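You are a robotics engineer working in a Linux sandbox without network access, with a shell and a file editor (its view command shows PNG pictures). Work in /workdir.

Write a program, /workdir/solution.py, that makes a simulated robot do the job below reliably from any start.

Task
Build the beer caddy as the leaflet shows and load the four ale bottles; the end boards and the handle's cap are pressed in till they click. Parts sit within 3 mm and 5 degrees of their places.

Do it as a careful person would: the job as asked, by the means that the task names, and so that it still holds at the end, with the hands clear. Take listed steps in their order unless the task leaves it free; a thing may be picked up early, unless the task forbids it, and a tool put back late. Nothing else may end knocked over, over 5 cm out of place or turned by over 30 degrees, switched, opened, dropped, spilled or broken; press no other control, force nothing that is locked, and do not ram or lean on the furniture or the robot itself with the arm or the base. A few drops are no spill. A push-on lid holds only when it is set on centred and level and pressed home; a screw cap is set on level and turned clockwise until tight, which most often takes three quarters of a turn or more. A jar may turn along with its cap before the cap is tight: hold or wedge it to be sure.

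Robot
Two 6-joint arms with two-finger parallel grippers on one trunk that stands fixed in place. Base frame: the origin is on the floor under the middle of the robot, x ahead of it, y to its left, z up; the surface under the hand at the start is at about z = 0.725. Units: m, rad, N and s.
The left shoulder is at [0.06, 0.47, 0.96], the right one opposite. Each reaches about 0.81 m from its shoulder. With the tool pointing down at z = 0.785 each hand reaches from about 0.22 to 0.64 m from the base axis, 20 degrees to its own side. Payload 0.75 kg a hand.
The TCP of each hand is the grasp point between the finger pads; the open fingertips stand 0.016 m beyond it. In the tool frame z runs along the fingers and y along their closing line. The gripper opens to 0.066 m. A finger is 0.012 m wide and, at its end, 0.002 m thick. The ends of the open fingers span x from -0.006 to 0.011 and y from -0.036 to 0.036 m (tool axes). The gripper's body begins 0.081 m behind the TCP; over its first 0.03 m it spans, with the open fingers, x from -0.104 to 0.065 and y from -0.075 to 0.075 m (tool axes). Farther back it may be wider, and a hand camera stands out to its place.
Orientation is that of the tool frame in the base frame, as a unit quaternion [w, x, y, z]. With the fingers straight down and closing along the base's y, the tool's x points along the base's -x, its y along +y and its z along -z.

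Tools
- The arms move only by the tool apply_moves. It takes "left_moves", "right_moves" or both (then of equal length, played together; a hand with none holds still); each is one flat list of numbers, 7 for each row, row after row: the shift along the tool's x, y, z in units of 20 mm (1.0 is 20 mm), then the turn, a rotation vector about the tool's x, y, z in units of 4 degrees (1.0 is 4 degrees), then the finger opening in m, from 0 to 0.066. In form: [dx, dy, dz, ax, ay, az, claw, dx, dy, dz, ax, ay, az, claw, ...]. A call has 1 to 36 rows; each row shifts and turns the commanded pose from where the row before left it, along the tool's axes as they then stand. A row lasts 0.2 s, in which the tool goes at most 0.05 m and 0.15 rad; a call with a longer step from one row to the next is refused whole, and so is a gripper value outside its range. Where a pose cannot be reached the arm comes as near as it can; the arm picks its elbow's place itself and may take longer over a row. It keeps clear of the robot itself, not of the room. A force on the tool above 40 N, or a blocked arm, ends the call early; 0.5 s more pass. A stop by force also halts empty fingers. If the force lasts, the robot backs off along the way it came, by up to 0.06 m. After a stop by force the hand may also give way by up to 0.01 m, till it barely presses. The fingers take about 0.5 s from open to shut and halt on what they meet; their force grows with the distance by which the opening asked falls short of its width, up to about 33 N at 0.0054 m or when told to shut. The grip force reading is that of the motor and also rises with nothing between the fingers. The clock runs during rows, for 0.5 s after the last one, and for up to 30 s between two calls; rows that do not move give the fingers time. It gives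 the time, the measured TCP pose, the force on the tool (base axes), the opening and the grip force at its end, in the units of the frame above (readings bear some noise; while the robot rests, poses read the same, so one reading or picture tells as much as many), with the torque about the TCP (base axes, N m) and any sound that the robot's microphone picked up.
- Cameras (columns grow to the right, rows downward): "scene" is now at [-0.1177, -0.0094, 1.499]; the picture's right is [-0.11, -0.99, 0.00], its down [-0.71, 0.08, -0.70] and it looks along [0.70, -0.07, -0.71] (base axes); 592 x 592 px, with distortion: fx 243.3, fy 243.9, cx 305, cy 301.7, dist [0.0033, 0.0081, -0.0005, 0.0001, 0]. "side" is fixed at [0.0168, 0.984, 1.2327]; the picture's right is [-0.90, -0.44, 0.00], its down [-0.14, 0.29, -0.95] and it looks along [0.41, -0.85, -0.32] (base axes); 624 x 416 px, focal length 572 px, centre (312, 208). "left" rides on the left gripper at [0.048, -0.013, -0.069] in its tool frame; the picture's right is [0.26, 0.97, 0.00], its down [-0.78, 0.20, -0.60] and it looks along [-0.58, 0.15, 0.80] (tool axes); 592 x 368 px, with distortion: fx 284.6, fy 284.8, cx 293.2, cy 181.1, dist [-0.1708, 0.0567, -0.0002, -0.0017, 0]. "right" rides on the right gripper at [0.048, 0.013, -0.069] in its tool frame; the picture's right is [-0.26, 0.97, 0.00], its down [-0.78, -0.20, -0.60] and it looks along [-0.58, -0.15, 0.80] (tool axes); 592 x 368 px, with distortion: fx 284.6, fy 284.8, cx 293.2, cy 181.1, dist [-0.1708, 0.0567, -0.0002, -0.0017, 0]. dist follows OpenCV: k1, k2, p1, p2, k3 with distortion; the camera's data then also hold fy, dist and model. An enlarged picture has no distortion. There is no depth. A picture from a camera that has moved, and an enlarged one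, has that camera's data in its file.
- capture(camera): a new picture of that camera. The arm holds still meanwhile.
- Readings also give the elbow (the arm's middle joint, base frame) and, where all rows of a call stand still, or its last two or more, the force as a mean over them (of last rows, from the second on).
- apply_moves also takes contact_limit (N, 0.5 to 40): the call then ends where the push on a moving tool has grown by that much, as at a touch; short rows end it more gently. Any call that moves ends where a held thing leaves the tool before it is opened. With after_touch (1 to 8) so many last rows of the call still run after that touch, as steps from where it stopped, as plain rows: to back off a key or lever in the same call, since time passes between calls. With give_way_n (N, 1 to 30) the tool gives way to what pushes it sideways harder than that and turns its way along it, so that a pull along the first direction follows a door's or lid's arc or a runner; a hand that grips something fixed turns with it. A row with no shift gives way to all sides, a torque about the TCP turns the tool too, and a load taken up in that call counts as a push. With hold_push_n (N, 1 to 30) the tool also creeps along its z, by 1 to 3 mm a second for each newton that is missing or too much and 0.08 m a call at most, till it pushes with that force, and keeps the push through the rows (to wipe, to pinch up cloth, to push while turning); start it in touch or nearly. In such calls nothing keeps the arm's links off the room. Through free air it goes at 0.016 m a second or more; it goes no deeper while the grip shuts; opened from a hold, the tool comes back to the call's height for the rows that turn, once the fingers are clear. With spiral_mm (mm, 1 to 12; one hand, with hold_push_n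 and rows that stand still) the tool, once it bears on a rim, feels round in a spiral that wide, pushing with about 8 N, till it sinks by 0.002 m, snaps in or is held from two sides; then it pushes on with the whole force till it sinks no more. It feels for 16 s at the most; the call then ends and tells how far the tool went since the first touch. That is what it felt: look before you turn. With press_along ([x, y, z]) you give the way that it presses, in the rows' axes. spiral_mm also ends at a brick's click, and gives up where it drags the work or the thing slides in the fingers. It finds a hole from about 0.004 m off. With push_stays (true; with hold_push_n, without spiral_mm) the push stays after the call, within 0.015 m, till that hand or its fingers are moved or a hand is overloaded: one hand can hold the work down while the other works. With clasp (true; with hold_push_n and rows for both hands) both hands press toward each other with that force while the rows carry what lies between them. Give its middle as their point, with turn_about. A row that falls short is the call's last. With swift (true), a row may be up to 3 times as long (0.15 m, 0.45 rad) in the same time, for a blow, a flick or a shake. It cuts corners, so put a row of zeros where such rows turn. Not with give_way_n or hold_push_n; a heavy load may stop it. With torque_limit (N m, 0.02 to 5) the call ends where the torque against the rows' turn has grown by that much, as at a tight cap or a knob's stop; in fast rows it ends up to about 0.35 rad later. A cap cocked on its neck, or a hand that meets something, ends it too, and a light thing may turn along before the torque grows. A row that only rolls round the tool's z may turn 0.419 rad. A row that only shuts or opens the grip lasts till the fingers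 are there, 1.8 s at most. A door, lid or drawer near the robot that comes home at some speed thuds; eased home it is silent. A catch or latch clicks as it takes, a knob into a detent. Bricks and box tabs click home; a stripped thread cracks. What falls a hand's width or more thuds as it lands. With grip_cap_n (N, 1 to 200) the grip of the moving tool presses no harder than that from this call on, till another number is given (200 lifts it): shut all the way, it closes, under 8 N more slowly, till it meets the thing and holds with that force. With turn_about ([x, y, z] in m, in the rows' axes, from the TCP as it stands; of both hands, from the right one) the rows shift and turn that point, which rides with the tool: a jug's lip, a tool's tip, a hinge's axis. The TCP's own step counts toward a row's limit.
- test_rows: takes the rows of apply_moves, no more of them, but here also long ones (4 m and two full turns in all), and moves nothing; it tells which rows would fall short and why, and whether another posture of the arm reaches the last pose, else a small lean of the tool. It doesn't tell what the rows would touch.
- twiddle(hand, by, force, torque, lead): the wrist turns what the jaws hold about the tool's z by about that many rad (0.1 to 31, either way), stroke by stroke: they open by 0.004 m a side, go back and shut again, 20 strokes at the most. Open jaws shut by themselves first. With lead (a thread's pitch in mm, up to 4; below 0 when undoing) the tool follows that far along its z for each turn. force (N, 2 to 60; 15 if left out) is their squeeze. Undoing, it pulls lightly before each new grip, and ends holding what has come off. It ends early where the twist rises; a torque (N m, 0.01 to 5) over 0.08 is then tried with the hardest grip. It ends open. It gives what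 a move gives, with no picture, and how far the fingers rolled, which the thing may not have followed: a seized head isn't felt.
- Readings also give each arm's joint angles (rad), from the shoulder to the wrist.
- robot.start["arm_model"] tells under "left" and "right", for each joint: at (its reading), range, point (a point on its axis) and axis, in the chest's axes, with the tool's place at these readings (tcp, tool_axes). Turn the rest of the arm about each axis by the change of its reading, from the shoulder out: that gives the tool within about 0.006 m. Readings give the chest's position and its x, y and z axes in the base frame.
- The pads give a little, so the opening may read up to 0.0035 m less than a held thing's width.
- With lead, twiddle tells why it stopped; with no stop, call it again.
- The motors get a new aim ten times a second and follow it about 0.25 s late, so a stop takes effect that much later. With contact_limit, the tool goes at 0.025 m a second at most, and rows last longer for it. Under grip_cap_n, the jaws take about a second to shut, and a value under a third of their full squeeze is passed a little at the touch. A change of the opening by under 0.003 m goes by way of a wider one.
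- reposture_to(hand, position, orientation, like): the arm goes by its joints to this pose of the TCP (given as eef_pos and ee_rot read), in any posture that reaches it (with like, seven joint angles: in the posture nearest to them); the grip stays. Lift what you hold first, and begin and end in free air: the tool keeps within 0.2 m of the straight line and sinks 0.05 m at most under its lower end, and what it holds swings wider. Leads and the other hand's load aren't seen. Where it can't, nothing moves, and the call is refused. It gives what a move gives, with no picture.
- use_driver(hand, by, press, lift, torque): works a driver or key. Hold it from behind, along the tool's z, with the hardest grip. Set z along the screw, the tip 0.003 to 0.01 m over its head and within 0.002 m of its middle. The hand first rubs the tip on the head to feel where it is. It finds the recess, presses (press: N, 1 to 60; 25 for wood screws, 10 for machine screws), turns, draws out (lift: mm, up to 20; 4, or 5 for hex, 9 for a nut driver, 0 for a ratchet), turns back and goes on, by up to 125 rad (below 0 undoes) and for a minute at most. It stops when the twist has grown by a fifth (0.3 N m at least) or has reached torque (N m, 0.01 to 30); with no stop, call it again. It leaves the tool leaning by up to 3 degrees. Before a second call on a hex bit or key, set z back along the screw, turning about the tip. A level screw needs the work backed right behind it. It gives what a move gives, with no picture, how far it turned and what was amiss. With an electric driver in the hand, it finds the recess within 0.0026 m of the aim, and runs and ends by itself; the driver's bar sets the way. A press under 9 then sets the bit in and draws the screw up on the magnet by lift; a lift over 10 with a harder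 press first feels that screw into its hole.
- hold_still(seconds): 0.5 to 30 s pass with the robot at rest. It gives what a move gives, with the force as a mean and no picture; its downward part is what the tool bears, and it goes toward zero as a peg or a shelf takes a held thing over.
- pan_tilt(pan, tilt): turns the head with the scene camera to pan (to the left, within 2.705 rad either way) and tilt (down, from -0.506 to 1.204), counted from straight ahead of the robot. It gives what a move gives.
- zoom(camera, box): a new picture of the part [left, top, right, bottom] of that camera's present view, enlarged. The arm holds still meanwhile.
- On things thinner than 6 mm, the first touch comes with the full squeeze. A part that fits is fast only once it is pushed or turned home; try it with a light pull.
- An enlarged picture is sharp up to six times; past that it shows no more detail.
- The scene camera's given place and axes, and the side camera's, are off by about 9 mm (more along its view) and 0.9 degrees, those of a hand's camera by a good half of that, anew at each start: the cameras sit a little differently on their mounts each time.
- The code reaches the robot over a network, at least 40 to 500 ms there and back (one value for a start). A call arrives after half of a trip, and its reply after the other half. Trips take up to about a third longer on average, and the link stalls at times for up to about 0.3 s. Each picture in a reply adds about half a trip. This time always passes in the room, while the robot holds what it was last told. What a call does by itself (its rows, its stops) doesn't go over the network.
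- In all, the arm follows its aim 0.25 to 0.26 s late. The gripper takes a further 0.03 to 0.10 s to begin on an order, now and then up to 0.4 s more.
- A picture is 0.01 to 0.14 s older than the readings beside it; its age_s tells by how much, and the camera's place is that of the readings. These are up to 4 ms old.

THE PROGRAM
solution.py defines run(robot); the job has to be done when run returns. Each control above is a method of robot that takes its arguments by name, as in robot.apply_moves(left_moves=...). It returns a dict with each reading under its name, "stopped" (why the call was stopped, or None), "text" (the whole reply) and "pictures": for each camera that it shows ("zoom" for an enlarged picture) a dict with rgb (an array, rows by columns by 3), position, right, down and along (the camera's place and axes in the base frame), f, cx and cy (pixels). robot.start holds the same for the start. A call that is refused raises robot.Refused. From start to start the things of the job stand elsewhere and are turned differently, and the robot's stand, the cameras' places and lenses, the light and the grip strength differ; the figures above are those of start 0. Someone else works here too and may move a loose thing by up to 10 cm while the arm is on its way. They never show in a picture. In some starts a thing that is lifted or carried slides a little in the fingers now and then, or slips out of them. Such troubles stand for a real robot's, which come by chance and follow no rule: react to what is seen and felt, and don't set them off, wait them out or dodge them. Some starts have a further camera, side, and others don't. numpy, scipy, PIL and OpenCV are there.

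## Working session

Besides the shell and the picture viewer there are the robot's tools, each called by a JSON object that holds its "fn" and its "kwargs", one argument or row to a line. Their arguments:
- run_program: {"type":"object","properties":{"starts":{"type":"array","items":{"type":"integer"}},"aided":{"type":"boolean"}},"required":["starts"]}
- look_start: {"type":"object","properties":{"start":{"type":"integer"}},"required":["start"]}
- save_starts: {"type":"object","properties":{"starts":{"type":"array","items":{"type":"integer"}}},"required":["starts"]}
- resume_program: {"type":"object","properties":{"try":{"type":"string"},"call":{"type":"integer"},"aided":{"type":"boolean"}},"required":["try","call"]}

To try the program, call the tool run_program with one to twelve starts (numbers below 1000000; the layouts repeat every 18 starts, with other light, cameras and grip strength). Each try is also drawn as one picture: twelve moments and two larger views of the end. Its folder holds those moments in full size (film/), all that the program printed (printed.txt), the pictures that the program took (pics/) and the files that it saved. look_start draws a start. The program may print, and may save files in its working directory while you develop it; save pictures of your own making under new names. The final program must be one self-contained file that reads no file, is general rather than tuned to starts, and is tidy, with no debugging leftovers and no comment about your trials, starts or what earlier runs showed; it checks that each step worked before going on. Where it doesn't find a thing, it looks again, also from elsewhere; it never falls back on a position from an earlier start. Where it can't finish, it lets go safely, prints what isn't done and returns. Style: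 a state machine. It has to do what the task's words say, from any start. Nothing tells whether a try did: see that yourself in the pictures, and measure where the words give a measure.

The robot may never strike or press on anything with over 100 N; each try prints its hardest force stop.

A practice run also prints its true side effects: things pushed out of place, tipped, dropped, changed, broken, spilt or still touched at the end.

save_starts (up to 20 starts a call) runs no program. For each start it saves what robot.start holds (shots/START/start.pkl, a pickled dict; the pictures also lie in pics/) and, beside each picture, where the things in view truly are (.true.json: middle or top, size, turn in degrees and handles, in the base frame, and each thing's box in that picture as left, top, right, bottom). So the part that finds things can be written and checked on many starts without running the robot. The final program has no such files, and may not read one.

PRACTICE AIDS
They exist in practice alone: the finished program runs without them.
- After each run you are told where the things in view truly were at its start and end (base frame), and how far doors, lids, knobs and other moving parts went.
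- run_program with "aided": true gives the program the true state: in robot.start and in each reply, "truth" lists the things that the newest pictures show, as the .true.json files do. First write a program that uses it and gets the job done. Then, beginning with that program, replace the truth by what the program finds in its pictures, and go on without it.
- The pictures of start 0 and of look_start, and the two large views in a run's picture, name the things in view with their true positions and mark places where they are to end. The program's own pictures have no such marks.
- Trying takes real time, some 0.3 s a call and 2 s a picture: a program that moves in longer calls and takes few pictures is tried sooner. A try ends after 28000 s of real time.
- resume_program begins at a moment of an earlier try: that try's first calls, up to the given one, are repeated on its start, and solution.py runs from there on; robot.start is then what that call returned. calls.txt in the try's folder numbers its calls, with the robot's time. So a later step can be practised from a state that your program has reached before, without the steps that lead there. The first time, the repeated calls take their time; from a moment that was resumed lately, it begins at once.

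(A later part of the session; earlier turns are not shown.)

```bash
cd /workdir; cat src/a_math.py src/b_shapes.py src/c_picture.py
```

```text
"""Builds the beer caddy as the leaflet shows and loads the four ale bottles.

The arms' readings are too coarse for the fits of this kit, so the program keeps one Kalman filter
over the errors of the arms, the places of the cameras and the poses of all parts, and feeds it by
fitting the parts' edges to pictures. A state machine on top follows the leaflet's steps.
"""
import contextlib
import dataclasses
import enum
import functools
import itertools
import re
import time

import cv2
import numpy as np
from scipy.sparse.csgraph import dijkstra
from scipy.spatial import ConvexHull, cKDTree
from scipy.spatial.distance import cdist
from scipy.spatial.transform import Rotation

MM = 0.001
DEG = np.pi / 180
X, Y, Z = np.eye(3)
ZERO = np.zeros(3)
BENCH_Z = 0.725
OPEN = 0.066


# ---------------------------------------------------------------- geometry

def unit(v):
    v = np.asarray(v, float)
    return v / np.maximum(np.linalg.norm(v, axis=-1, keepdims=True), 1e-12)


def norm(v):
    return float(np.linalg.norm(v))


def skew(v):
    return np.array([[0, -v[2], v[1]], [v[2], 0, -v[0]], [-v[1], v[0], 0]])


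def rot(vector):
    return cv2.Rodrigues(np.array(vector, float))[0]


def rotvec(R):
    sine = np.array([R[2, 1] - R[1, 2], R[0, 2] - R[2, 0], R[1, 0] - R[0, 1]]) / 2
    if norm(sine) < 1e-3 and np.trace(R) > 0:
        return sine
    return cv2.Rodrigues(np.ascontiguousarray(R))[0].ravel()


def pose(R=None, at=(0, 0, 0)):
    T = np.eye(4)
    T[:3, 3] = at
    if R is not None:
        T[:3, :3] = R
    return T


def shift(by):
    return pose(None, by)


def turn(vector, about=(0, 0, 0)):
    R = rot(vector)
    return pose(R, about - R @ about)


def inv(T):
    return pose(T[:3, :3].T, -T[:3, :3].T @ T[:3, 3])


def apply(T, points):
    return np.asarray(points) @ T[:3, :3].T + T[:3, 3]


def moved(balls, T):
    return np.c_[apply(T, balls[:, :3]), balls[:, 3]]


def ball_gap(a, b):
    return (cdist(a[:, :3], b[:, :3]) - a[:, 3:] - b[:, 3]).min()


def turns(count):
    """Evenly spaced turns about z."""
    return np.array([turn(2 * np.pi * k / count * Z) for k in range(count)])


def nudge(twist):
    return pose(rot(twist[3:]), twist[:3])


def twist_of(T):
    return np.r_[T[:3, 3], rotvec(T[:3, :3])]


def spread_of(mm, degrees):
    return np.r_[np.broadcast_to(mm, 3) * MM, np.broadcast_to(degrees, 3) * DEG]


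def adjoint(T):
    A = np.zeros((6, 6))
    A[:3, :3] = A[3:, 3:] = T[:3, :3]
    A[:3, 3:] = skew(T[:3, 3]) @ T[:3, :3]
    return A


def blend(A, B, share):
    R = A[:3, :3] @ rot(share * rotvec(A[:3, :3].T @ B[:3, :3]))
    return pose(R, A[:3, 3] + share * (B[:3, 3] - A[:3, 3]))


def ramp(steps):
    """Shares of a way, of 1 / steps each at most, that start and end gently."""
    count = int(np.ceil(steps)) + 2
    speeds = np.minimum(np.minimum(np.arange(count), np.arange(count)[::-1]) + 1, 3)
    return np.cumsum(speeds) / speeds.sum()


def angle_between(A, B):
    return norm(rotvec(A[:3, :3].T @ B[:3, :3]))


def swing(a, b):
    """The shortest rotation that takes direction a to direction b."""
    axis = skew(a) @ b
    return rot(unit(axis) * np.arctan2(norm(axis), np.dot(a, b)))


def wrap(angle):
    return (angle + np.pi) % (2 * np.pi) - np.pi


def frame(axes, at):
    u, _, vt = np.linalg.svd(np.array(axes, float).T)
    return pose(u @ vt, at)


def lens_pose(picture):
    return frame([picture["right"], picture["down"], picture["along"]], picture["position"])


# ---------------------------------------------------------------- shapes of the kit (drawn in mm)

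class Shape:
    """Edges to match in pictures, convex hulls that hide and block, and balls that fill it."""

    def __init__(self, bevel=0.0, pitch=3.0):
        self.bevel, self.pitch = bevel, pitch
        self.edges, self.limbs = np.zeros((0, 14)), np.zeros((0, 5))
        self.hulls, self.corners, self.balls = [], np.zeros((0, 3)), np.zeros((0, 4))
        self.features = 0

    def _stations(self, length):
        self.features += 2
        count = max(1, int(length / self.pitch + 0.4321))
        return (np.arange(count) + 0.5) / count

    def _edge(self, points, tangent, face, flank, bevel):
        columns = [np.broadcast_to(v, points.shape) for v in (points * MM, tangent, face, flank)]
        rest = np.tile([bevel * MM, self.features], (len(points), 1))
        self.edges = np.vstack([self.edges, np.hstack(columns + [rest])])

    def line(self, a, b, face, flank=None):
        """A straight edge between two faces, or a mark on one."""
        a, b = np.array(a, float), np.array(b, float)
        points = a + np.outer(self._stations(norm(b - a)), b - a)
        if flank is None:
            self._edge(points, unit(b - a), face, face, 0)
        else:
            self._edge(points, unit(b - a), face, flank, self.bevel)

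    def ring(self, centre, radius, face, rim=False, bevel=0.0):
        """A circle on a face; a rim is seen from the side too, a band (no face) only from there."""
        axis = face if np.any(face) else Z
        a = 2 * np.pi * self._stations(2 * np.pi * radius)
        out = np.outer(np.cos(a), X) + np.outer(np.sin(a), np.cross(axis, X))
        self._edge(centre + radius * out, np.cross(axis, out), face, out if rim else face, bevel)

    def outline(self, polygon, u, v, half, origin=(0, 0, 0)):
        """All edges of a plate whose outline runs counter-clockwise in the plane (u, v)."""
        w = np.cross(u, v)
        corners = origin + np.array(polygon) @ [u, v]
        following = np.roll(corners, -1, axis=0)
        flanks = np.cross(unit(following - corners), w)
        for i, (a, b) in enumerate(zip(corners, following)):
            for face in (w, -w):
                self.line(a + half * face, b + half * face, face, flanks[i])
            if np.cross(flanks[i - 1], flanks[i]) @ w > 0.6:
                self.line(a - half * w, a + half * w, flanks[i - 1], flanks[i])

    def limb(self, z0, r0, z1, r1):
        """The silhouette of a cone about z."""
        t = self._stations(np.hypot(z1 - z0, r1 - r0))
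        rest = np.tile([*unit([z1 - z0, r0 - r1]), self.features], (len(t), 1))
        rows = np.c_[(z0 + t * (z1 - z0)) * MM, (r0 + t * (r1 - r0)) * MM, rest]
        self.limbs = np.vstack([self.limbs, rows])

    def solid(self, corners):
        corners = np.array(corners, float) * MM
        self.corners = np.vstack([self.corners, corners])
        self.hulls.append(np.unique(ConvexHull(corners).equations.round(6), axis=0))

    def slab(self, polygon, u, v, half, origin=(0, 0, 0)):
        middle = origin + np.array(polygon) @ [u, v]
        self.solid(np.vstack([middle + half * np.cross(u, v), middle - half * np.cross(u, v)]))

    def box(self, xs, ys, zs):
        self.solid(list(itertools.product(xs, ys, zs)))

    def drum(self, *profile):
        angles = np.arange(12) * np.pi / 6
        self.solid([(r * np.cos(a), r * np.sin(a), z) for z, r in profile for a in angles])

    def beads(self, a, b, radius, end_radius=None):
        a, b = np.r_[a, radius], np.r_[b, end_radius or radius]
        count = int(norm((b - a)[:3]) / max(min(a[3], b[3]), 9)) + 2
        self.balls = np.vstack([self.balls, np.linspace(a, b, count) * MM])

    def middle(self):
        return (self.corners.min(0) + self.corners.max(0)) / 2

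    def samples(self, eye):
        """Points, tangents and feature numbers of the edges as seen from eye, and which face it."""
        point, tangent, face, flank, bevel, feature = np.split(self.edges, [3, 6, 9, 12, 13], 1)
        view = unit(eye - point)
        lit = np.c_[(view * face).sum(1), (view * flank).sum(1)]
        ridge, grazing = unit(face + flank), unit(np.cross(tangent, view))
        grazing *= np.sign((grazing * ridge).sum(1, keepdims=True))
        bulge = np.where(lit.min(1, keepdims=True) > 0, ridge, grazing)
        parts = [(point + bevel * (bulge - face - flank), tangent, feature[:, 0], lit.max(1) > 0.02)]
        z, r, out, up, feature = self.limbs.T
        cosine = (out * r - up * (eye[2] - z)) / (out * np.hypot(eye[0], eye[1]) + 1e-12)
        for side in (0, 1):
            a = np.arctan2(eye[1], eye[0]) + (2 * side - 1) * np.arccos(np.clip(cosine, -1, 1))
            radial = np.c_[np.cos(a), np.sin(a)]
            parts.append((np.c_[r[:, None] * radial, z], np.c_[-up[:, None] * radial, out],
                          feature + side, np.abs(cosine) < 0.95))
        return [np.concatenate(column) for column in zip(*parts)]


def mirrored(half):
    return half + [(-a, b) for a, b in reversed(half)]


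DIM = dict(base_bevel=0, base_foot=.6, bw=95.1, bl=100.2,
           board_bevel=0, ten=39.6, tenh=13.7, bow=94.4, sh=92.7, nin=73.4, nout=83.9, nz=72.3, kx=28.8, kz=170.4, tz=185.5, tr=23.3, hz=186, hr=8.65, bt=6,
           slat_bevel=1.3, sl=99.7, sin=75.4, sout=88.6, snz=20, sh2=40, st=4.1,
           rack_bevel=0, rx=125.1, ry=98.5, rh=6.8, rack_foot=.7,
           rr=8, rl=180.6, tipr=5.1, tipl=193.8, hdr=14.85, hdl=9.9, hdl2=12.95, hdr2=11.9, cr=14.8, ch=20, cb=7, cfoot=1,
           capr=13.4, capz=206.7, bor=30.2, s0=27.9, s1=16.7, n0=13.7, n1=12, lab0=20, lab1=100.8)


def base_shape(d):
    shape = Shape(d.base_bevel)
    shape.outline(mirrored([(d.bw, -d.bl), (d.bw, d.bl)]), X, Y, 11 - d.base_foot / 2, (11 + d.base_foot / 2) * Z)
    for side in (1, -1):
        slot = [(a, 82 * side + b, 22) for a, b in mirrored([(40.3, -6.3), (40.3, 6.3)])]
        for i in range(4):
            shape.line(slot[i - 1], slot[i], Z)
        for row in (41, -41):
            shape.ring((row, 35 * side, 22), 31, Z)
        shape.beads((-86, 91 * side, 11), (86, 91 * side, 11), 11)
        shape.beads((86 * side, -91, 11), (86 * side, 91, 11), 11)
    shape.box((-95, 95), (-100, 100), (0, 22))
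    return shape


def board_shape(d):
    shape = Shape(d.board_bevel)
    crown = [(d.kx, d.kz)] + [(d.tr * np.cos(a), d.tz + d.tr * np.sin(a))
                              for a in np.arange(15, 90, 10) * DEG]
    shape.outline(mirrored([(d.ten, 0), (d.ten, d.tenh), (d.bow, d.tenh), (d.bow, d.sh), (d.nout, d.sh), (d.nout, d.nz),
                            (d.nin, d.nz), (d.nin, d.sh)] + crown), X, Z, d.bt)
    for side in (1, -1):
        shape.ring((0, d.bt * side, d.hz), d.hr, side * Y)
        shape.box((83.4 * side, 95 * side), (-6, 6), (60, 92))
        shape.beads((0, 0, 6), (36 * side, 0, 6), 6)
        shape.beads((45 * side, 0, 19), (91 * side, 0, 19), 6)
        shape.beads((90 * side, 0, 28), (90 * side, 0, 88), 6)
        shape.beads((70 * side, 0, 90), (7 * side, 0, 202), 6)
    shape.beads((0, 0, 20), (0, 0, 190), 6)
    shape.box((-40, 40), (-6, 6), (0, 20))
    shape.box((-95, 95), (-6, 6), (13.5, 72))
    shape.slab(mirrored([(74.2, 60), (74.2, 92), (29, 170)]), X, Z, 6)
    shape.slab(mirrored([(29, 160)] + crown[::2]), X, Z, 6)
    return shape


def slat_shape(d):
    shape = Shape(d.slat_bevel)
    shape.outline(mirrored([(d.sin, 0), (d.sin, d.snz), (d.sout, d.snz), (d.sout, 0), (d.sl, 0), (d.sl, d.sh2)]),
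                  Y, Z, d.st)
    shape.box((-4, 4), (-100, 100), (20, 40))
    for ys in ((-100, -88.6), (-75.4, 75.4), (88.6, 100)):
        shape.box((-4, 4), ys, (0, 30))
    for z in (4, 36):
        shape.beads((0, -97, z), (0, 97, z), 4)
    return shape


def rack_shape(d):
    shape = Shape(d.rack_bevel)
    shape.outline(mirrored([(d.rx, -d.ry), (d.rx, d.ry)]), X, Y, (d.rh - d.rack_foot) / 2, (d.rh + d.rack_foot) / 2 * Z)
    shape.box((-125, 125), (-100, 100), (0, 8))
    for x, half, top in ((-40, 11, 23), (5, 11, 23), (52, 13, 40), (102, 13, 40)):
        shape.box((x - half, x + half), (-36, 36), (0, top))
    for y in (-50, 50):
        shape.box((-110, -80), (y - 6, y + 6), (0, 27))
    return shape


def handle_shape(d):
    shape = Shape(pitch=2.0)
    shape.limb(1, d.rr, 177, d.rr)
    shape.limb(182, d.tipr, 190, d.tipr)
    shape.limb(-9, d.hdr, -1, d.hdr)
    shape.ring(0 * Z, d.hdr, Z, True)
    shape.ring(-d.hdl * Z, d.hdr, -Z, True)
    shape.ring(-d.hdl2 * Z, d.hdr2, -Z, True)
    shape.ring(d.tipl * Z, d.tipr, Z, True, 2)
    shape.drum((-13, 12), (-10, 15), (0, 15))
    shape.drum((-5, 8), (178, 8))
    shape.drum((170, 5), (192, 5))
    shape.beads(-7 * Z, -7 * Z, 16)
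    shape.beads(5 * Z, 186 * Z, 8)
    return shape


def cap_shape(d):
    shape = Shape(pitch=1.5)
    shape.limb(1, d.cr, 13, d.cr)
    shape.ring(d.cfoot * Z, d.cr, -Z, True, 0.5)
    shape.ring(d.ch * Z, d.cr, Z, True, d.cb)
    shape.drum((0, 14.7), (13, 14.7), (17.5, 10))
    for side in (1, -1):
        shape.beads((-5, 5 * side, 9), (5, 5 * side, 9), 9)
    return shape


def bottle_shape(d):
    shape = Shape(pitch=2.5)
    shape.limb(22, d.bor, 108, d.bor)
    shape.limb(122, d.s0, 148, d.s1)
    shape.limb(160, d.n0, 190, d.n1)
    shape.ring(d.capz * Z, d.capr, Z, True, 1.0)
    shape.ring(d.lab1 * Z, d.bor, 0 * Z, True)
    shape.drum((0, 30), (114, 30), (153, 14))
    shape.drum((150, 13), (198, 11.5))
    shape.drum((198, 14.5), (205.5, 12.5))
    shape.beads(30 * Z, 110 * Z, 30)
    shape.beads(130 * Z, 155 * Z, 22, 14)
    shape.beads(170 * Z, 196 * Z, 14)
    for side in (1, -1):
        shape.beads((-20, 10 * side, 8), (20, 10 * side, 8), 8)
        shape.beads((-9, 21 * side, 8), (9, 21 * side, 8), 8)
    return shape


@functools.lru_cache(None)
def finger_shape(opening):
    """Both fingers, in the tool's frame."""
    shape = Shape(pitch=1.0)
    for side in (1, -1):
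        def at(x, y, z):
            return np.array([x + 2.7, side * (opening / 2 / MM + y), z])
        shape.line(at(5, 2.8, 16.5), at(11.4, 10.5, -8.5), X)
        shape.line(at(-5, 0.4, 16.5), at(-11.4, 2, -8.5), X)
        shape.line(at(-5, 0.4, 16.5), at(5, 0.4, 16.5), X)
        shape.solid([at(x * s, y, z) for s in (1, -1) for x, y, z in (
            (6.5, -1.2, 18), (6.5, 4, 18), (19, 19, -20), (28, 3, -42), (28, 27, -42),
            (22, 5, -70), (22, 28, -70))])
        for s in (1, -1):
            shape.beads(at(4 * s, 2, 13), at(8 * s, 6, -8), 3.5, 6)
            shape.beads(at(10 * s, 9, -17), at(16 * s, 15, -42), 8, 12)
        shape.beads(at(-10, 16, -60), at(10, 16, -60), 13)
    return shape


def gripper_shape():
    shape = Shape()
    shape.box((-22, 22), (-78, 78), (-98, -69))
    shape.box((-118, -30), (-23, 23), (-135, -93))
    shape.box((-38, 34), (-34, 34), (-230, -88))
    for side in (1, -1):
        shape.beads((9 * side, -66, -83), (9 * side, 66, -83), 15)
        shape.beads((24 * side, -20, -90), (24 * side, 20, -90), 14)
        shape.beads((-102, 9 * side, -110), (-60, 9 * side, -124), 19)
        shape.beads((53, 13 * side, -78), (53, 13 * side, -78), 14)
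    shape.beads((-10, 0, -118), (0, 0, -205), 34, 38)
    return shape


def hand_balls(opening):
    return np.vstack([GRIPPER.balls, finger_shape(round(opening, 3)).balls])


def block_shape(xs, ys, zs):
    shape = Shape()
    shape.box(xs, ys, zs)
    return shape


def room_shape():
    """The bench and what stands round the kit, from the bench's front edge before the rack."""
    shape = Shape()
    shape.box((0, 700), (-1200, 800), (-100, 0))
    shape.slab([(322, 0), (700, 0), (700, 215), (490, 215), (322, 8)], X, Z, 1200)
    shape.solid(SHELF.corners / MM)
    shape.box((350, 700), (-1200, 800), (330, 460))
    shape.box((45, 330), (130, 800), (0, 47))
    shape.box((0, 330), (-1200, -580), (0, 60))
    shape.box((215, 330), (-1200, -595), (0, 132))
    return shape


def brink_shape():
    """A stretch of the bench's front edge; its balls fill the air before it, where nothing can stand."""
    shape = block_shape((0, 20), (-200, 200), (-20, 0))
    shape.line((0, -200, 0), (0, 200, 0), Z)
    for x in (-30, -150):
        shape.beads((x, -700, 10), (x, 700, 10), 20)
    return shape


def kit_shapes(dims):
    d = type("D", (), dims)
    return dict(brink=brink_shape(), base=base_shape(d), board=board_shape(d), slat=slat_shape(d), rack=rack_shape(d),
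                handle=handle_shape(d), cap=cap_shape(d), bottle=bottle_shape(d))


SHAPES = kit_shapes(DIM)
WEIGHTS = dict(base=4.5, board=1.8, slat=0.4, handle=0.4, cap=0.1, bottle=5.0)
SYMMETRIES = dict(brink=turns(1), base=turns(2), board=turns(2), slat=turns(2), rack=turns(1),
                  handle=turns(24), cap=turns(24), bottle=turns(24))
GRIPPER = gripper_shape()
SHELF = block_shape((338, 700), (-1200, 800), (280, 330))
ROOM = room_shape()
ANYWHERE = block_shape((0, 700), (-1200, 800), (0, 220))
TRUNK = block_shape((-300, 175), (-700, 700), (0, 835))
FOREARM = block_shape((-32, 32), (-36, 36), (-330, 20))


def hidden(hulls, eye, points):
    """Which points lie behind one of the hulls, as seen from eye."""
    planes = np.vstack(hulls)
    starts = np.cumsum([0] + [len(hull) for hull in hulls[:-1]])
    slope = planes[:, :3] @ (points - eye).T
    slope[np.abs(slope) < 1e-12] = 1e-12
    cut = -(planes[:, :3] @ eye + planes[:, 3] + 0.6 * MM)[:, None] / slope
    enter = np.maximum.reduceat(np.where(slope < 0, cut, 0), starts)
    leave = np.minimum.reduceat(np.where(slope > 0, cut, 1), starts)
    return ((enter < leave) & (enter < 1) & (leave > 0)).any(0)


def placed(hulls, T):
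    back = inv(T)
    return [hull @ back for hull in hulls]


# ---------------------------------------------------------------- pictures

class Lens:
    """A pinhole camera."""

    def __init__(self, data, enlarged=1):
        self.f = data["f"] * enlarged
        self.centre = np.array([data["cx"], data["cy"]]) * enlarged - 0.5
        self.size = np.array(np.shape(data["rgb"])[1::-1]) * enlarged

    def project(self, points):
        return self.f * points[..., :2] / np.maximum(points[..., 2:], 1e-3) + self.centre

    def shows(self, points):
        pixels = self.project(points)
        return (points[..., 2] > 0.02) & ((pixels > 4) & (pixels < self.size - 5)).all(-1)

    def ray(self, pixel):
        return np.r_[(pixel - self.centre) / self.f, 1]


class Picture(Lens):
    """An undistorted picture and its edges."""

    BINS = 12

    def __init__(self, data, camera=None):
        super().__init__(data)
        self.camera, self.rgb = camera, np.ascontiguousarray(data["rgb"], np.uint8)
        self.log = np.log(cv2.GaussianBlur(self.rgb.astype(np.float32), (0, 0), 0.8) + 25)
        self._distances = None

    def edge_distance(self, pixels, normals):
        """How far each pixel lies from the nearest edge that runs the same way."""
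        if self._distances is None:
            smooth = cv2.GaussianBlur(self.log, (0, 0), 0.7)
            gx, gy = (cv2.Sobel(smooth, cv2.CV_32F, *way) * 1250 for way in ((1, 0), (0, 1)))
            edges = cv2.Canny(gx.astype(np.int16), gy.astype(np.int16), 170, 350, L2gradient=True)
            twice = np.arctan2(2 * (gx * gy).sum(2), (gx * gx - gy * gy).sum(2))
            self._distances = np.array([cv2.distanceTransform(np.uint8(
                (edges == 0) | (np.cos(twice - 2 * np.pi * k / self.BINS) < 0.83)), cv2.DIST_L2, 3)
                for k in range(self.BINS)])
        way = np.rint(np.arctan2(normals[..., 1], normals[..., 0]) * self.BINS / np.pi).astype(int)
        cell = np.clip(np.rint(pixels).astype(int), 0, self.size - 1)
        return self._distances[way % self.BINS, cell[..., 1], cell[..., 0]]

    def match(self, pixels, normals, spread):
        """For each pixel the offset along its normal to the likeliest edge, and that edge's weight."""
        steps = np.arange(-int(3 * spread) - 4, int(3 * spread) + 5)
        across = pixels[:, None] + steps[:, None] * normals[:, None]
        along = normals[:, None, ::-1] * [-1, 1]
        profile = sum(cv2.remap(self.log, np.float32(across + k * along), None, cv2.INTER_LINEAR,
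                                borderMode=cv2.BORDER_REPLICATE) for k in range(-2, 3)) / 5
        slope = np.sqrt(((profile[:, 2:] - profile[:, :-2]) ** 2).mean(2)) / 2
        before, here, after = slope[:, :-2], slope[:, 1:-1], slope[:, 2:]
        peak = (here > before) & (here >= after) & (here > 0.008)
        offset = steps[2:-2] + peak * (before - after) / np.minimum(before - 2 * here + after, -1e-9) / 2
        merit = peak * np.minimum(here, 0.08) * np.exp(-0.5 * (offset / spread) ** 2)
        best = np.arange(len(pixels)), merit.argmax(1)
        return offset[best], peak[best] * np.clip((here[best] - 0.008) / 0.022, 0, 1)


class Outline:
    """The visible edge samples of some parts in a picture, and how they move with each part."""

    def __init__(self, picture, shapes, poses, hulls):
        columns = []
        for index, (shape, T) in enumerate(zip(shapes, poses)):
            points, tangents, features, facing = shape.samples(inv(T)[:3, 3])
            keep = facing & picture.shows(apply(T, points))
            if keep.any() and hulls:
                keep[keep] = ~hidden(hulls, np.zeros(3), apply(T, points[keep]))
            columns.append((points[keep], tangents[keep], features[keep] + 1000 * index,
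                            np.full(keep.sum(), index), np.flatnonzero(keep)))
        self.points, self.tangents, features, self.owner, self.rows = map(np.concatenate, zip(*columns))
        self.feature = np.unique(features, return_inverse=True)[1]
        self.picture = picture
        self.move(poses)
        a, b = cKDTree(self.pixels).query_pairs(4.5, output_type="ndarray").T
        crowded = np.abs(((self.pixels[a] - self.pixels[b]) * self.normals[a]).sum(1)) > 0.7
        self.apart = np.ones(len(self))
        self.apart[np.r_[a[crowded], b[crowded]]] = 0.15

    def __len__(self):
        return len(self.points)

    def move(self, poses):
        T = np.array(poses)[self.owner]
        R = T[:, :3, :3]
        seen = np.einsum("nij,nj->ni", R, self.points) + T[:, :3, 3]
        self.scale = self.picture.f / np.maximum(seen[:, 2], 0.01)
        self.pixels = self.picture.project(seen)
        slide = (R[:, :2] - (seen[:, :2] / seen[:, 2:])[..., None] * R[:, 2:]) * self.scale[:, None, None]
        along = np.einsum("nij,nj->ni", slide, self.tangents)
        self.length = np.minimum(np.linalg.norm(along, axis=1) / self.scale * 1.5, 1)
        self.normals = unit(along)[:, ::-1] * [-1, 1]
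        flow = np.zeros((len(self), 2, len(poses), 6))
        flow[np.arange(len(self)), :, self.owner] = np.concatenate(
            [slide, np.cross(self.points[:, None], slide)], 2)
        self.flow = flow.reshape(len(self), 2, 6 * len(poses))
        self.slope = np.einsum("ni,nij->nj", self.normals, self.flow)

    def information(self, weights, offsets):
        """Normal equations of the offsets; all samples of one edge share a small bias."""
        weights = weights * self.length / 0.5 ** 2
        rows = np.c_[self.slope, offsets]
        bias = np.hypot(0.1 * MM * self.scale, 0.15)
        shared = np.zeros((self.feature.max() + 1, rows.shape[1]))
        np.add.at(shared, self.feature, rows * (weights * bias)[:, None])
        shared /= np.sqrt(1 + np.bincount(self.feature, weights * bias ** 2))[:, None]
        normal = rows.T @ (rows * weights[:, None]) - shared.T @ shared
        return normal[:-1, :-1], normal[:-1, -1]
```

```bash
cd /workdir; cat src/d_linkage.py src/e_belief.py
```

```text
# ---------------------------------------------------------------- the arm's linkage

class Linkage:
    """Kinematics of one arm from its shoulder, for one or many postures at a time."""

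    AXES = (2, 1, 1, 2, 1, 2)
    WEIGHTS = {2: 6.2, 3: 5.9, 6: 2.1}
    STRENGTH = 9.55

    def __init__(self, model):
        at, limits, points, axes = (np.delete(model[key], 2, 0) for key in ("at", "range", "point", "axis"))
        upper, fore, hand = points[2] - points[1], points[4] - points[2], model["tcp"] - points[4]
        self.shoulder = points[1]
        self.lengths = (0, norm(upper), norm(fore), 0, 0, norm(hand))
        self.signs = np.where(np.array(self.AXES) == 2, axes[0][2], 1)
        bend = np.arctan2(upper @ np.cross(axes[1], Z), upper[2]) - at[1]
        self.bends = np.array([0, bend, -bend, 0, 0, 0])
        self.low, self.high = limits[:, 0] + 0.08, limits[:, 1] - 0.08
        self.high[1], self.low[2], self.low[4] = limits[1, 1], bend + 0.18, 0.2

    def links(self, q):
        angles = q * self.signs + self.bends
        frames = [np.eye(4)]
        for joint, (axis, length) in enumerate(zip(self.AXES, self.lengths)):
            a, b = (axis + 1) % 3, (axis + 2) % 3
            hinge = np.zeros(angles.shape[:-1] + (4, 4)) + np.eye(4)
            hinge[..., a, a] = hinge[..., b, b] = np.cos(angles[..., joint])
            hinge[..., b, a] = np.sin(angles[..., joint])
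            hinge[..., a, b] = -hinge[..., b, a]
            hinge[..., :3, 3] = length * hinge[..., :3, 2]
            frames.append(frames[-1] @ hinge)
        return frames

    def tool(self, q):
        return self.links(q)[-1]

    def jacobian(self, q):
        """The tool's twist, in its own frame, for a turn of each joint."""
        frames = self.links(q)
        back = inv(frames[-1])
        return np.array([adjoint(back @ T)[:, 3 + axis] for T, axis in zip(frames, self.AXES)]).T * self.signs

    def solve(self, T):
        """The posture for a tool pose; beyond the reach the elbow comes out straight."""
        _, upper, fore, _, _, hand = self.lengths
        x, y, z = np.moveaxis(T[..., :3, 3] - hand * T[..., :3, 2], -1, 0)
        cosine = (x * x + y * y + z * z - upper ** 2 - fore ** 2) / (2 * upper * fore)
        elbow = np.arccos(np.clip(cosine, -1, 1))
        lift = np.arctan2(np.hypot(x, y), z) - np.arctan2(fore * np.sin(elbow), upper + fore * np.cos(elbow))
        angles = np.stack([np.arctan2(y, x), lift, elbow, 0 * x, 0 * x, 0 * x], -1)
        forearm = self.tool((angles - self.bends) * self.signs)
        R = np.swapaxes(forearm[..., :3, :3], -1, -2) @ T[..., :3, :3]
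        angles[..., 3] = np.arctan2(R[..., 1, 2], R[..., 0, 2])
        angles[..., 4] = np.arccos(np.clip(R[..., 2, 2], -1, 1))
        angles[..., 5] = np.arctan2(R[..., 2, 1], -R[..., 2, 0])
        return (angles - self.bends) * self.signs

    def slack(self, q, weight=0):
        """How far a posture keeps from the joints' limits and from the most that the shoulder can lift."""
        upper, fore = q[..., 1] + self.bends[1], q[..., 1] + q[..., 2]
        hand = np.cos(q[..., 4]) * np.sin(fore) + np.sin(q[..., 4]) * np.cos(q[..., 3]) * np.cos(fore)
        reaches = np.cumsum(np.stack([np.sin(upper), np.sin(fore), hand], -1) * np.take(self.lengths, (1, 2, 5)), -1)
        torque = reaches @ [*self.WEIGHTS.values()] + weight * reaches[..., 2]
        return np.minimum(np.minimum(q - self.low, self.high - q).min(-1), (self.STRENGTH - torque) / 3)


# ---------------------------------------------------------------- what is believed to be where

class Belief:
    """The joint covariance of the errors of all frames."""

    def __init__(self):
        self.frames, self.cov = [], np.zeros((0, 0))
        self.random = np.random.default_rng(0)

    def correct(self, error):
        for member in self.frames:
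            member.correct(error[member.states])

    def save(self):
        return self.cov.copy(), [member.save() for member in self.frames]

    def restore(self, saved):
        self.cov = saved[0].copy()
        for member, own in zip(self.frames, saved[1]):
            member.restore(own)

    def fit(self, picture, parts, hulls, least):
        """Fits the parts' edges to the picture; keeps the result if that share of them is met."""
        before, fit = self.save(), Fit(self, picture, parts, hulls)
        share = fit.run()
        if share is not None and share >= least:
            self.cov = self.cov - fit.gain
        else:
            self.restore(before)
        return share


class Frame:
    """A pose on a parent frame (None: the room), with six error states in the belief."""

    measurable = np.ones(6)

    def __init__(self, belief, parent, T, spread):
        self.belief, self.states = belief, slice(len(belief.cov), len(belief.cov) + 6)
        belief.frames.append(self)
        belief.cov = np.pad(belief.cov, (0, 6))
        self.gain = np.eye(6)
        self.reset(parent, T, spread)

    def reset(self, parent, T, spread):
        self.parent, self.T = parent, T
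        self.fade(0, spread)

    def fade(self, kept, spread):
        cov = self.belief.cov
        cov[self.states] *= kept
        cov[:, self.states] *= kept
        self.loosen(spread * np.sqrt(1 - kept ** 2))

    def loosen(self, spread, about=np.eye(4)):
        """Allows for a motion of the given spread, in the axes of a frame placed on this one."""
        motion = self.measurable[:, None] * adjoint(about) * spread
        self.belief.cov[self.states, self.states] += motion @ motion.T

    def world(self):
        return self.T if self.parent is None else self.parent.world() @ self.T

    def seen_from(self, other):
        return self.world() if other is None else inv(other.world()) @ self.world()

    def jacobian(self, other=None):
        """How this frame moves, in its own axes and against the other one, with the error states."""
        if self.parent is None:
            J = np.zeros((6, len(self.belief.cov)))
        else:
            J = adjoint(inv(self.T)) @ self.parent.jacobian()
        J[:, self.states] += self.gain
        return J if other is None else J - adjoint(other.seen_from(self)) @ other.jacobian()

    def doubt(self, other=None, about=np.eye(4)):
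        J = adjoint(inv(about)) @ self.jacobian(other)
        return np.sqrt(np.abs(np.diag(J @ self.belief.cov @ J.T)))

    def attach(self, parent):
        change = np.eye(len(self.belief.cov))
        change[self.states] = self.jacobian(parent)
        self.belief.cov = change @ self.belief.cov @ change.T
        self.parent, self.T = parent, self.seen_from(parent)

    def pin(self, other, T, spread, about=np.eye(4)):
        """Takes it as measured, within spread, that this frame stands at T on the other one."""
        lever, cov = adjoint(inv(about)), self.belief.cov
        J = lever @ self.jacobian(other)
        gain = np.linalg.solve(J @ cov @ J.T + np.diag(spread ** 2), J @ cov).T
        self.belief.correct(gain @ twist_of(inv(self.seen_from(other) @ about) @ T @ about))
        cov = cov - gain @ J @ cov
        self.belief.cov = (cov + cov.T) / 2

    def correct(self, error):
        self.T = self.T @ nudge(error)

    def save(self):
        return self.T

    def restore(self, saved):
        self.T = saved


class Joints(Frame):
    """The end of a linkage; its error states are the offsets of the joints' readings."""

    def __init__(self, belief, parent, linkage, spread):
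        super().__init__(belief, parent, np.eye(4), spread)
        self.linkage, self.read, self.offsets = linkage, np.zeros(6), np.zeros(6)

    def correct(self, error):
        self.restore(self.offsets + error)

    def save(self):
        return self.offsets

    def restore(self, saved):
        self.offsets = saved
        self.T, self.gain = self.linkage.tool(self.read + saved), self.linkage.jacobian(self.read + saved)


class Part(Frame):
    def __init__(self, belief, name, shape, parent=None, T=np.eye(4), spread=np.zeros(6)):
        super().__init__(belief, parent, T, spread)
        self.name, self.shape = name, shape
        if len(SYMMETRIES.get(name, ())) > 2:
            self.measurable = np.array([1, 1, 1, 1, 1, 0])

    def relabel(self, T):
        """Of the frames that describe the part equally well, takes the one nearest to T."""
        now = self.world()
        spin = min(SYMMETRIES[self.name], key=lambda spin: angle_between(now @ spin, T))
        change = np.eye(len(self.belief.cov))
        change[self.states, self.states] = adjoint(inv(spin))
        self.T, self.belief.cov = self.T @ spin, change @ self.belief.cov @ change.T

    def pin_upright(self, spread, about):
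        """Takes it that the part hangs about plumb from a frame placed on it."""
        now = self.world()
        plumb = turn(np.cross(now[:3, 2], Z), (now @ about)[:3, 3]) @ now
        self.pin(None, plumb, np.array([1, 1, 1, spread, spread, 1]), about)

    def hulls(self):
        return placed(self.shape.hulls, self.world())

    def corners(self):
        return apply(self.world(), self.shape.corners)

    def middle(self):
        return apply(self.world(), self.shape.middle())


class Camera(Frame):
    def __init__(self, belief, name, picture, parent, T, spread):
        super().__init__(belief, parent, T, spread)
        self.name, self.lens, self.bulge = name, Lens(picture, 2), picture.get("dist", [0, 0])[:2]

    def box(self, points, border):
        """The part of the view that shows the points with a border round them."""
        lens, seen = self.lens, apply(inv(self.world()), points)
        depth = np.maximum(seen[:, 2:], 0.05)
        flat = np.clip(seen[:, :2] / depth, -1.2, 1.2)
        square = (flat ** 2).sum(1, keepdims=True)
        pixels = lens.f * flat * (1 + square * (self.bulge[0] + square * self.bulge[1])) + lens.centre
        pixels = np.clip(pixels, 0, lens.size)
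        scale = lens.f / np.median(depth)
        half = np.maximum(np.ptp(pixels, axis=0) / 2 + border * scale + 10, [0.06 * scale, 0.038 * scale])
        middle = (pixels.min(0) + pixels.max(0)) / 2
        return [int(edge / 2) for edge in np.clip([middle - half, middle + half], 0, lens.size).ravel()]


class Fit:
    """One update of the belief: a random search within its doubt, then robust least squares."""

    FEWEST = 14

    def __init__(self, belief, picture, parts, hulls):
        self.belief, self.picture, self.parts, self.hulls = belief, picture, parts, hulls
        J = self.jacobian()
        values, vectors = np.linalg.eigh(J @ belief.cov @ J.T)
        self.basis = belief.cov @ J.T @ vectors[:, values > 1e-12] / np.sqrt(values[values > 1e-12])
        self.moved = np.zeros(self.basis.shape[1])
        self.outline = self.gain = None

    def jacobian(self):
        return np.vstack([part.jacobian(self.picture.camera) for part in self.parts])

    def poses(self):
        return [part.seen_from(self.picture.camera) for part in self.parts]

    def trace(self):
        self.outline = Outline(self.picture, [part.shape for part in self.parts], self.poses(), self.hulls())
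        return len(self.outline) >= self.FEWEST

    def step(self, by):
        self.moved += by
        self.belief.correct(self.basis @ by)
        self.outline.move(self.poses())

    def search(self, widest):
        """Anneals a swarm of guesses, up to widest pixels off, on the distances to the picture's edges."""
        random, outline = self.belief.random, self.outline
        some = random.permutation(len(outline))[:220]
        flow = outline.flow[some].reshape(2 * len(some), -1) @ self.jacobian() @ self.basis
        _, sizes, ways = np.linalg.svd(flow / np.sqrt(len(some)), full_matrices=False)
        sizes, ways = sizes[sizes > 0.7][:9], ways[sizes > 0.7][:9]
        reach = np.minimum(sizes, widest)
        if norm(reach) < 2:
            return
        flow, pixels = np.float32(ways @ flow.T), np.float32(outline.pixels[some])
        count = int(np.clip(60 * np.prod(np.maximum(reach / 3, 1)), 600, 40000))
        swarm = random.normal(size=(count, len(ways))) * 1.3 * reach / sizes
        for level in 12 * 0.72 ** np.arange(7):
            if level > 2 * norm(reach):
                continue
            for used, kept in ((45, 1500), (220, int(10 * level))):
                if len(swarm) > kept:
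                    shifts = (np.float32(swarm) @ flow[:, :2 * used]).reshape(len(swarm), -1, 2)
                    distance = self.picture.edge_distance(pixels[:used] + shifts, outline.normals[some[:used]])
                    surprise = ((swarm + ways @ self.moved) ** 2).sum(1)
                    swarm = swarm[np.argsort(np.minimum(distance / level, 1).mean(1) + 0.003 * surprise)[:kept]]
            best, young = swarm[0], np.repeat(swarm, 1200 // len(swarm), 0)
            swarm = np.vstack([swarm, young + random.normal(size=young.shape) / np.hypot(1.5, 2.5 * sizes / level)])
        self.step(best @ ways)

    def run(self):
        """The share of the visible edges that the picture bears out; None if too few are in view."""
        for widest in (np.inf, 4):
            if self.trace():
                self.search(widest)
        if not self.trace():
            return None
        outline, prior = self.outline, np.eye(len(self.moved))
        for spread in (2.5, 1.8, 1.3, 1.0, 1.0):
            offsets, strength = self.picture.match(outline.pixels, outline.normals, spread)
            motion, step = self.jacobian() @ self.basis, 0 * self.moved
            for _ in range(3):
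                misses = offsets - outline.slope @ motion @ step
                weights = strength * outline.apart / (1 + (misses / (0.8 * spread)) ** 2) ** 2
                normal, pull = outline.information(weights, offsets)
                after = np.linalg.inv(prior + motion.T @ normal @ motion)
                step = after @ (motion.T @ pull - self.moved)
            self.step(step)
        self.gain = self.basis @ (prior - (after + after.T) / 2) @ self.basis.T
        self.met = np.minimum(3 * strength, 1) * (np.abs(misses) < np.hypot(0.9, 0.4 * MM * outline.scale))
        by_chance = 0.3 * norm(self.moved) / np.sqrt(len(outline))
        return np.average(self.met, weights=outline.length * outline.apart + 1e-6) - by_chance
```

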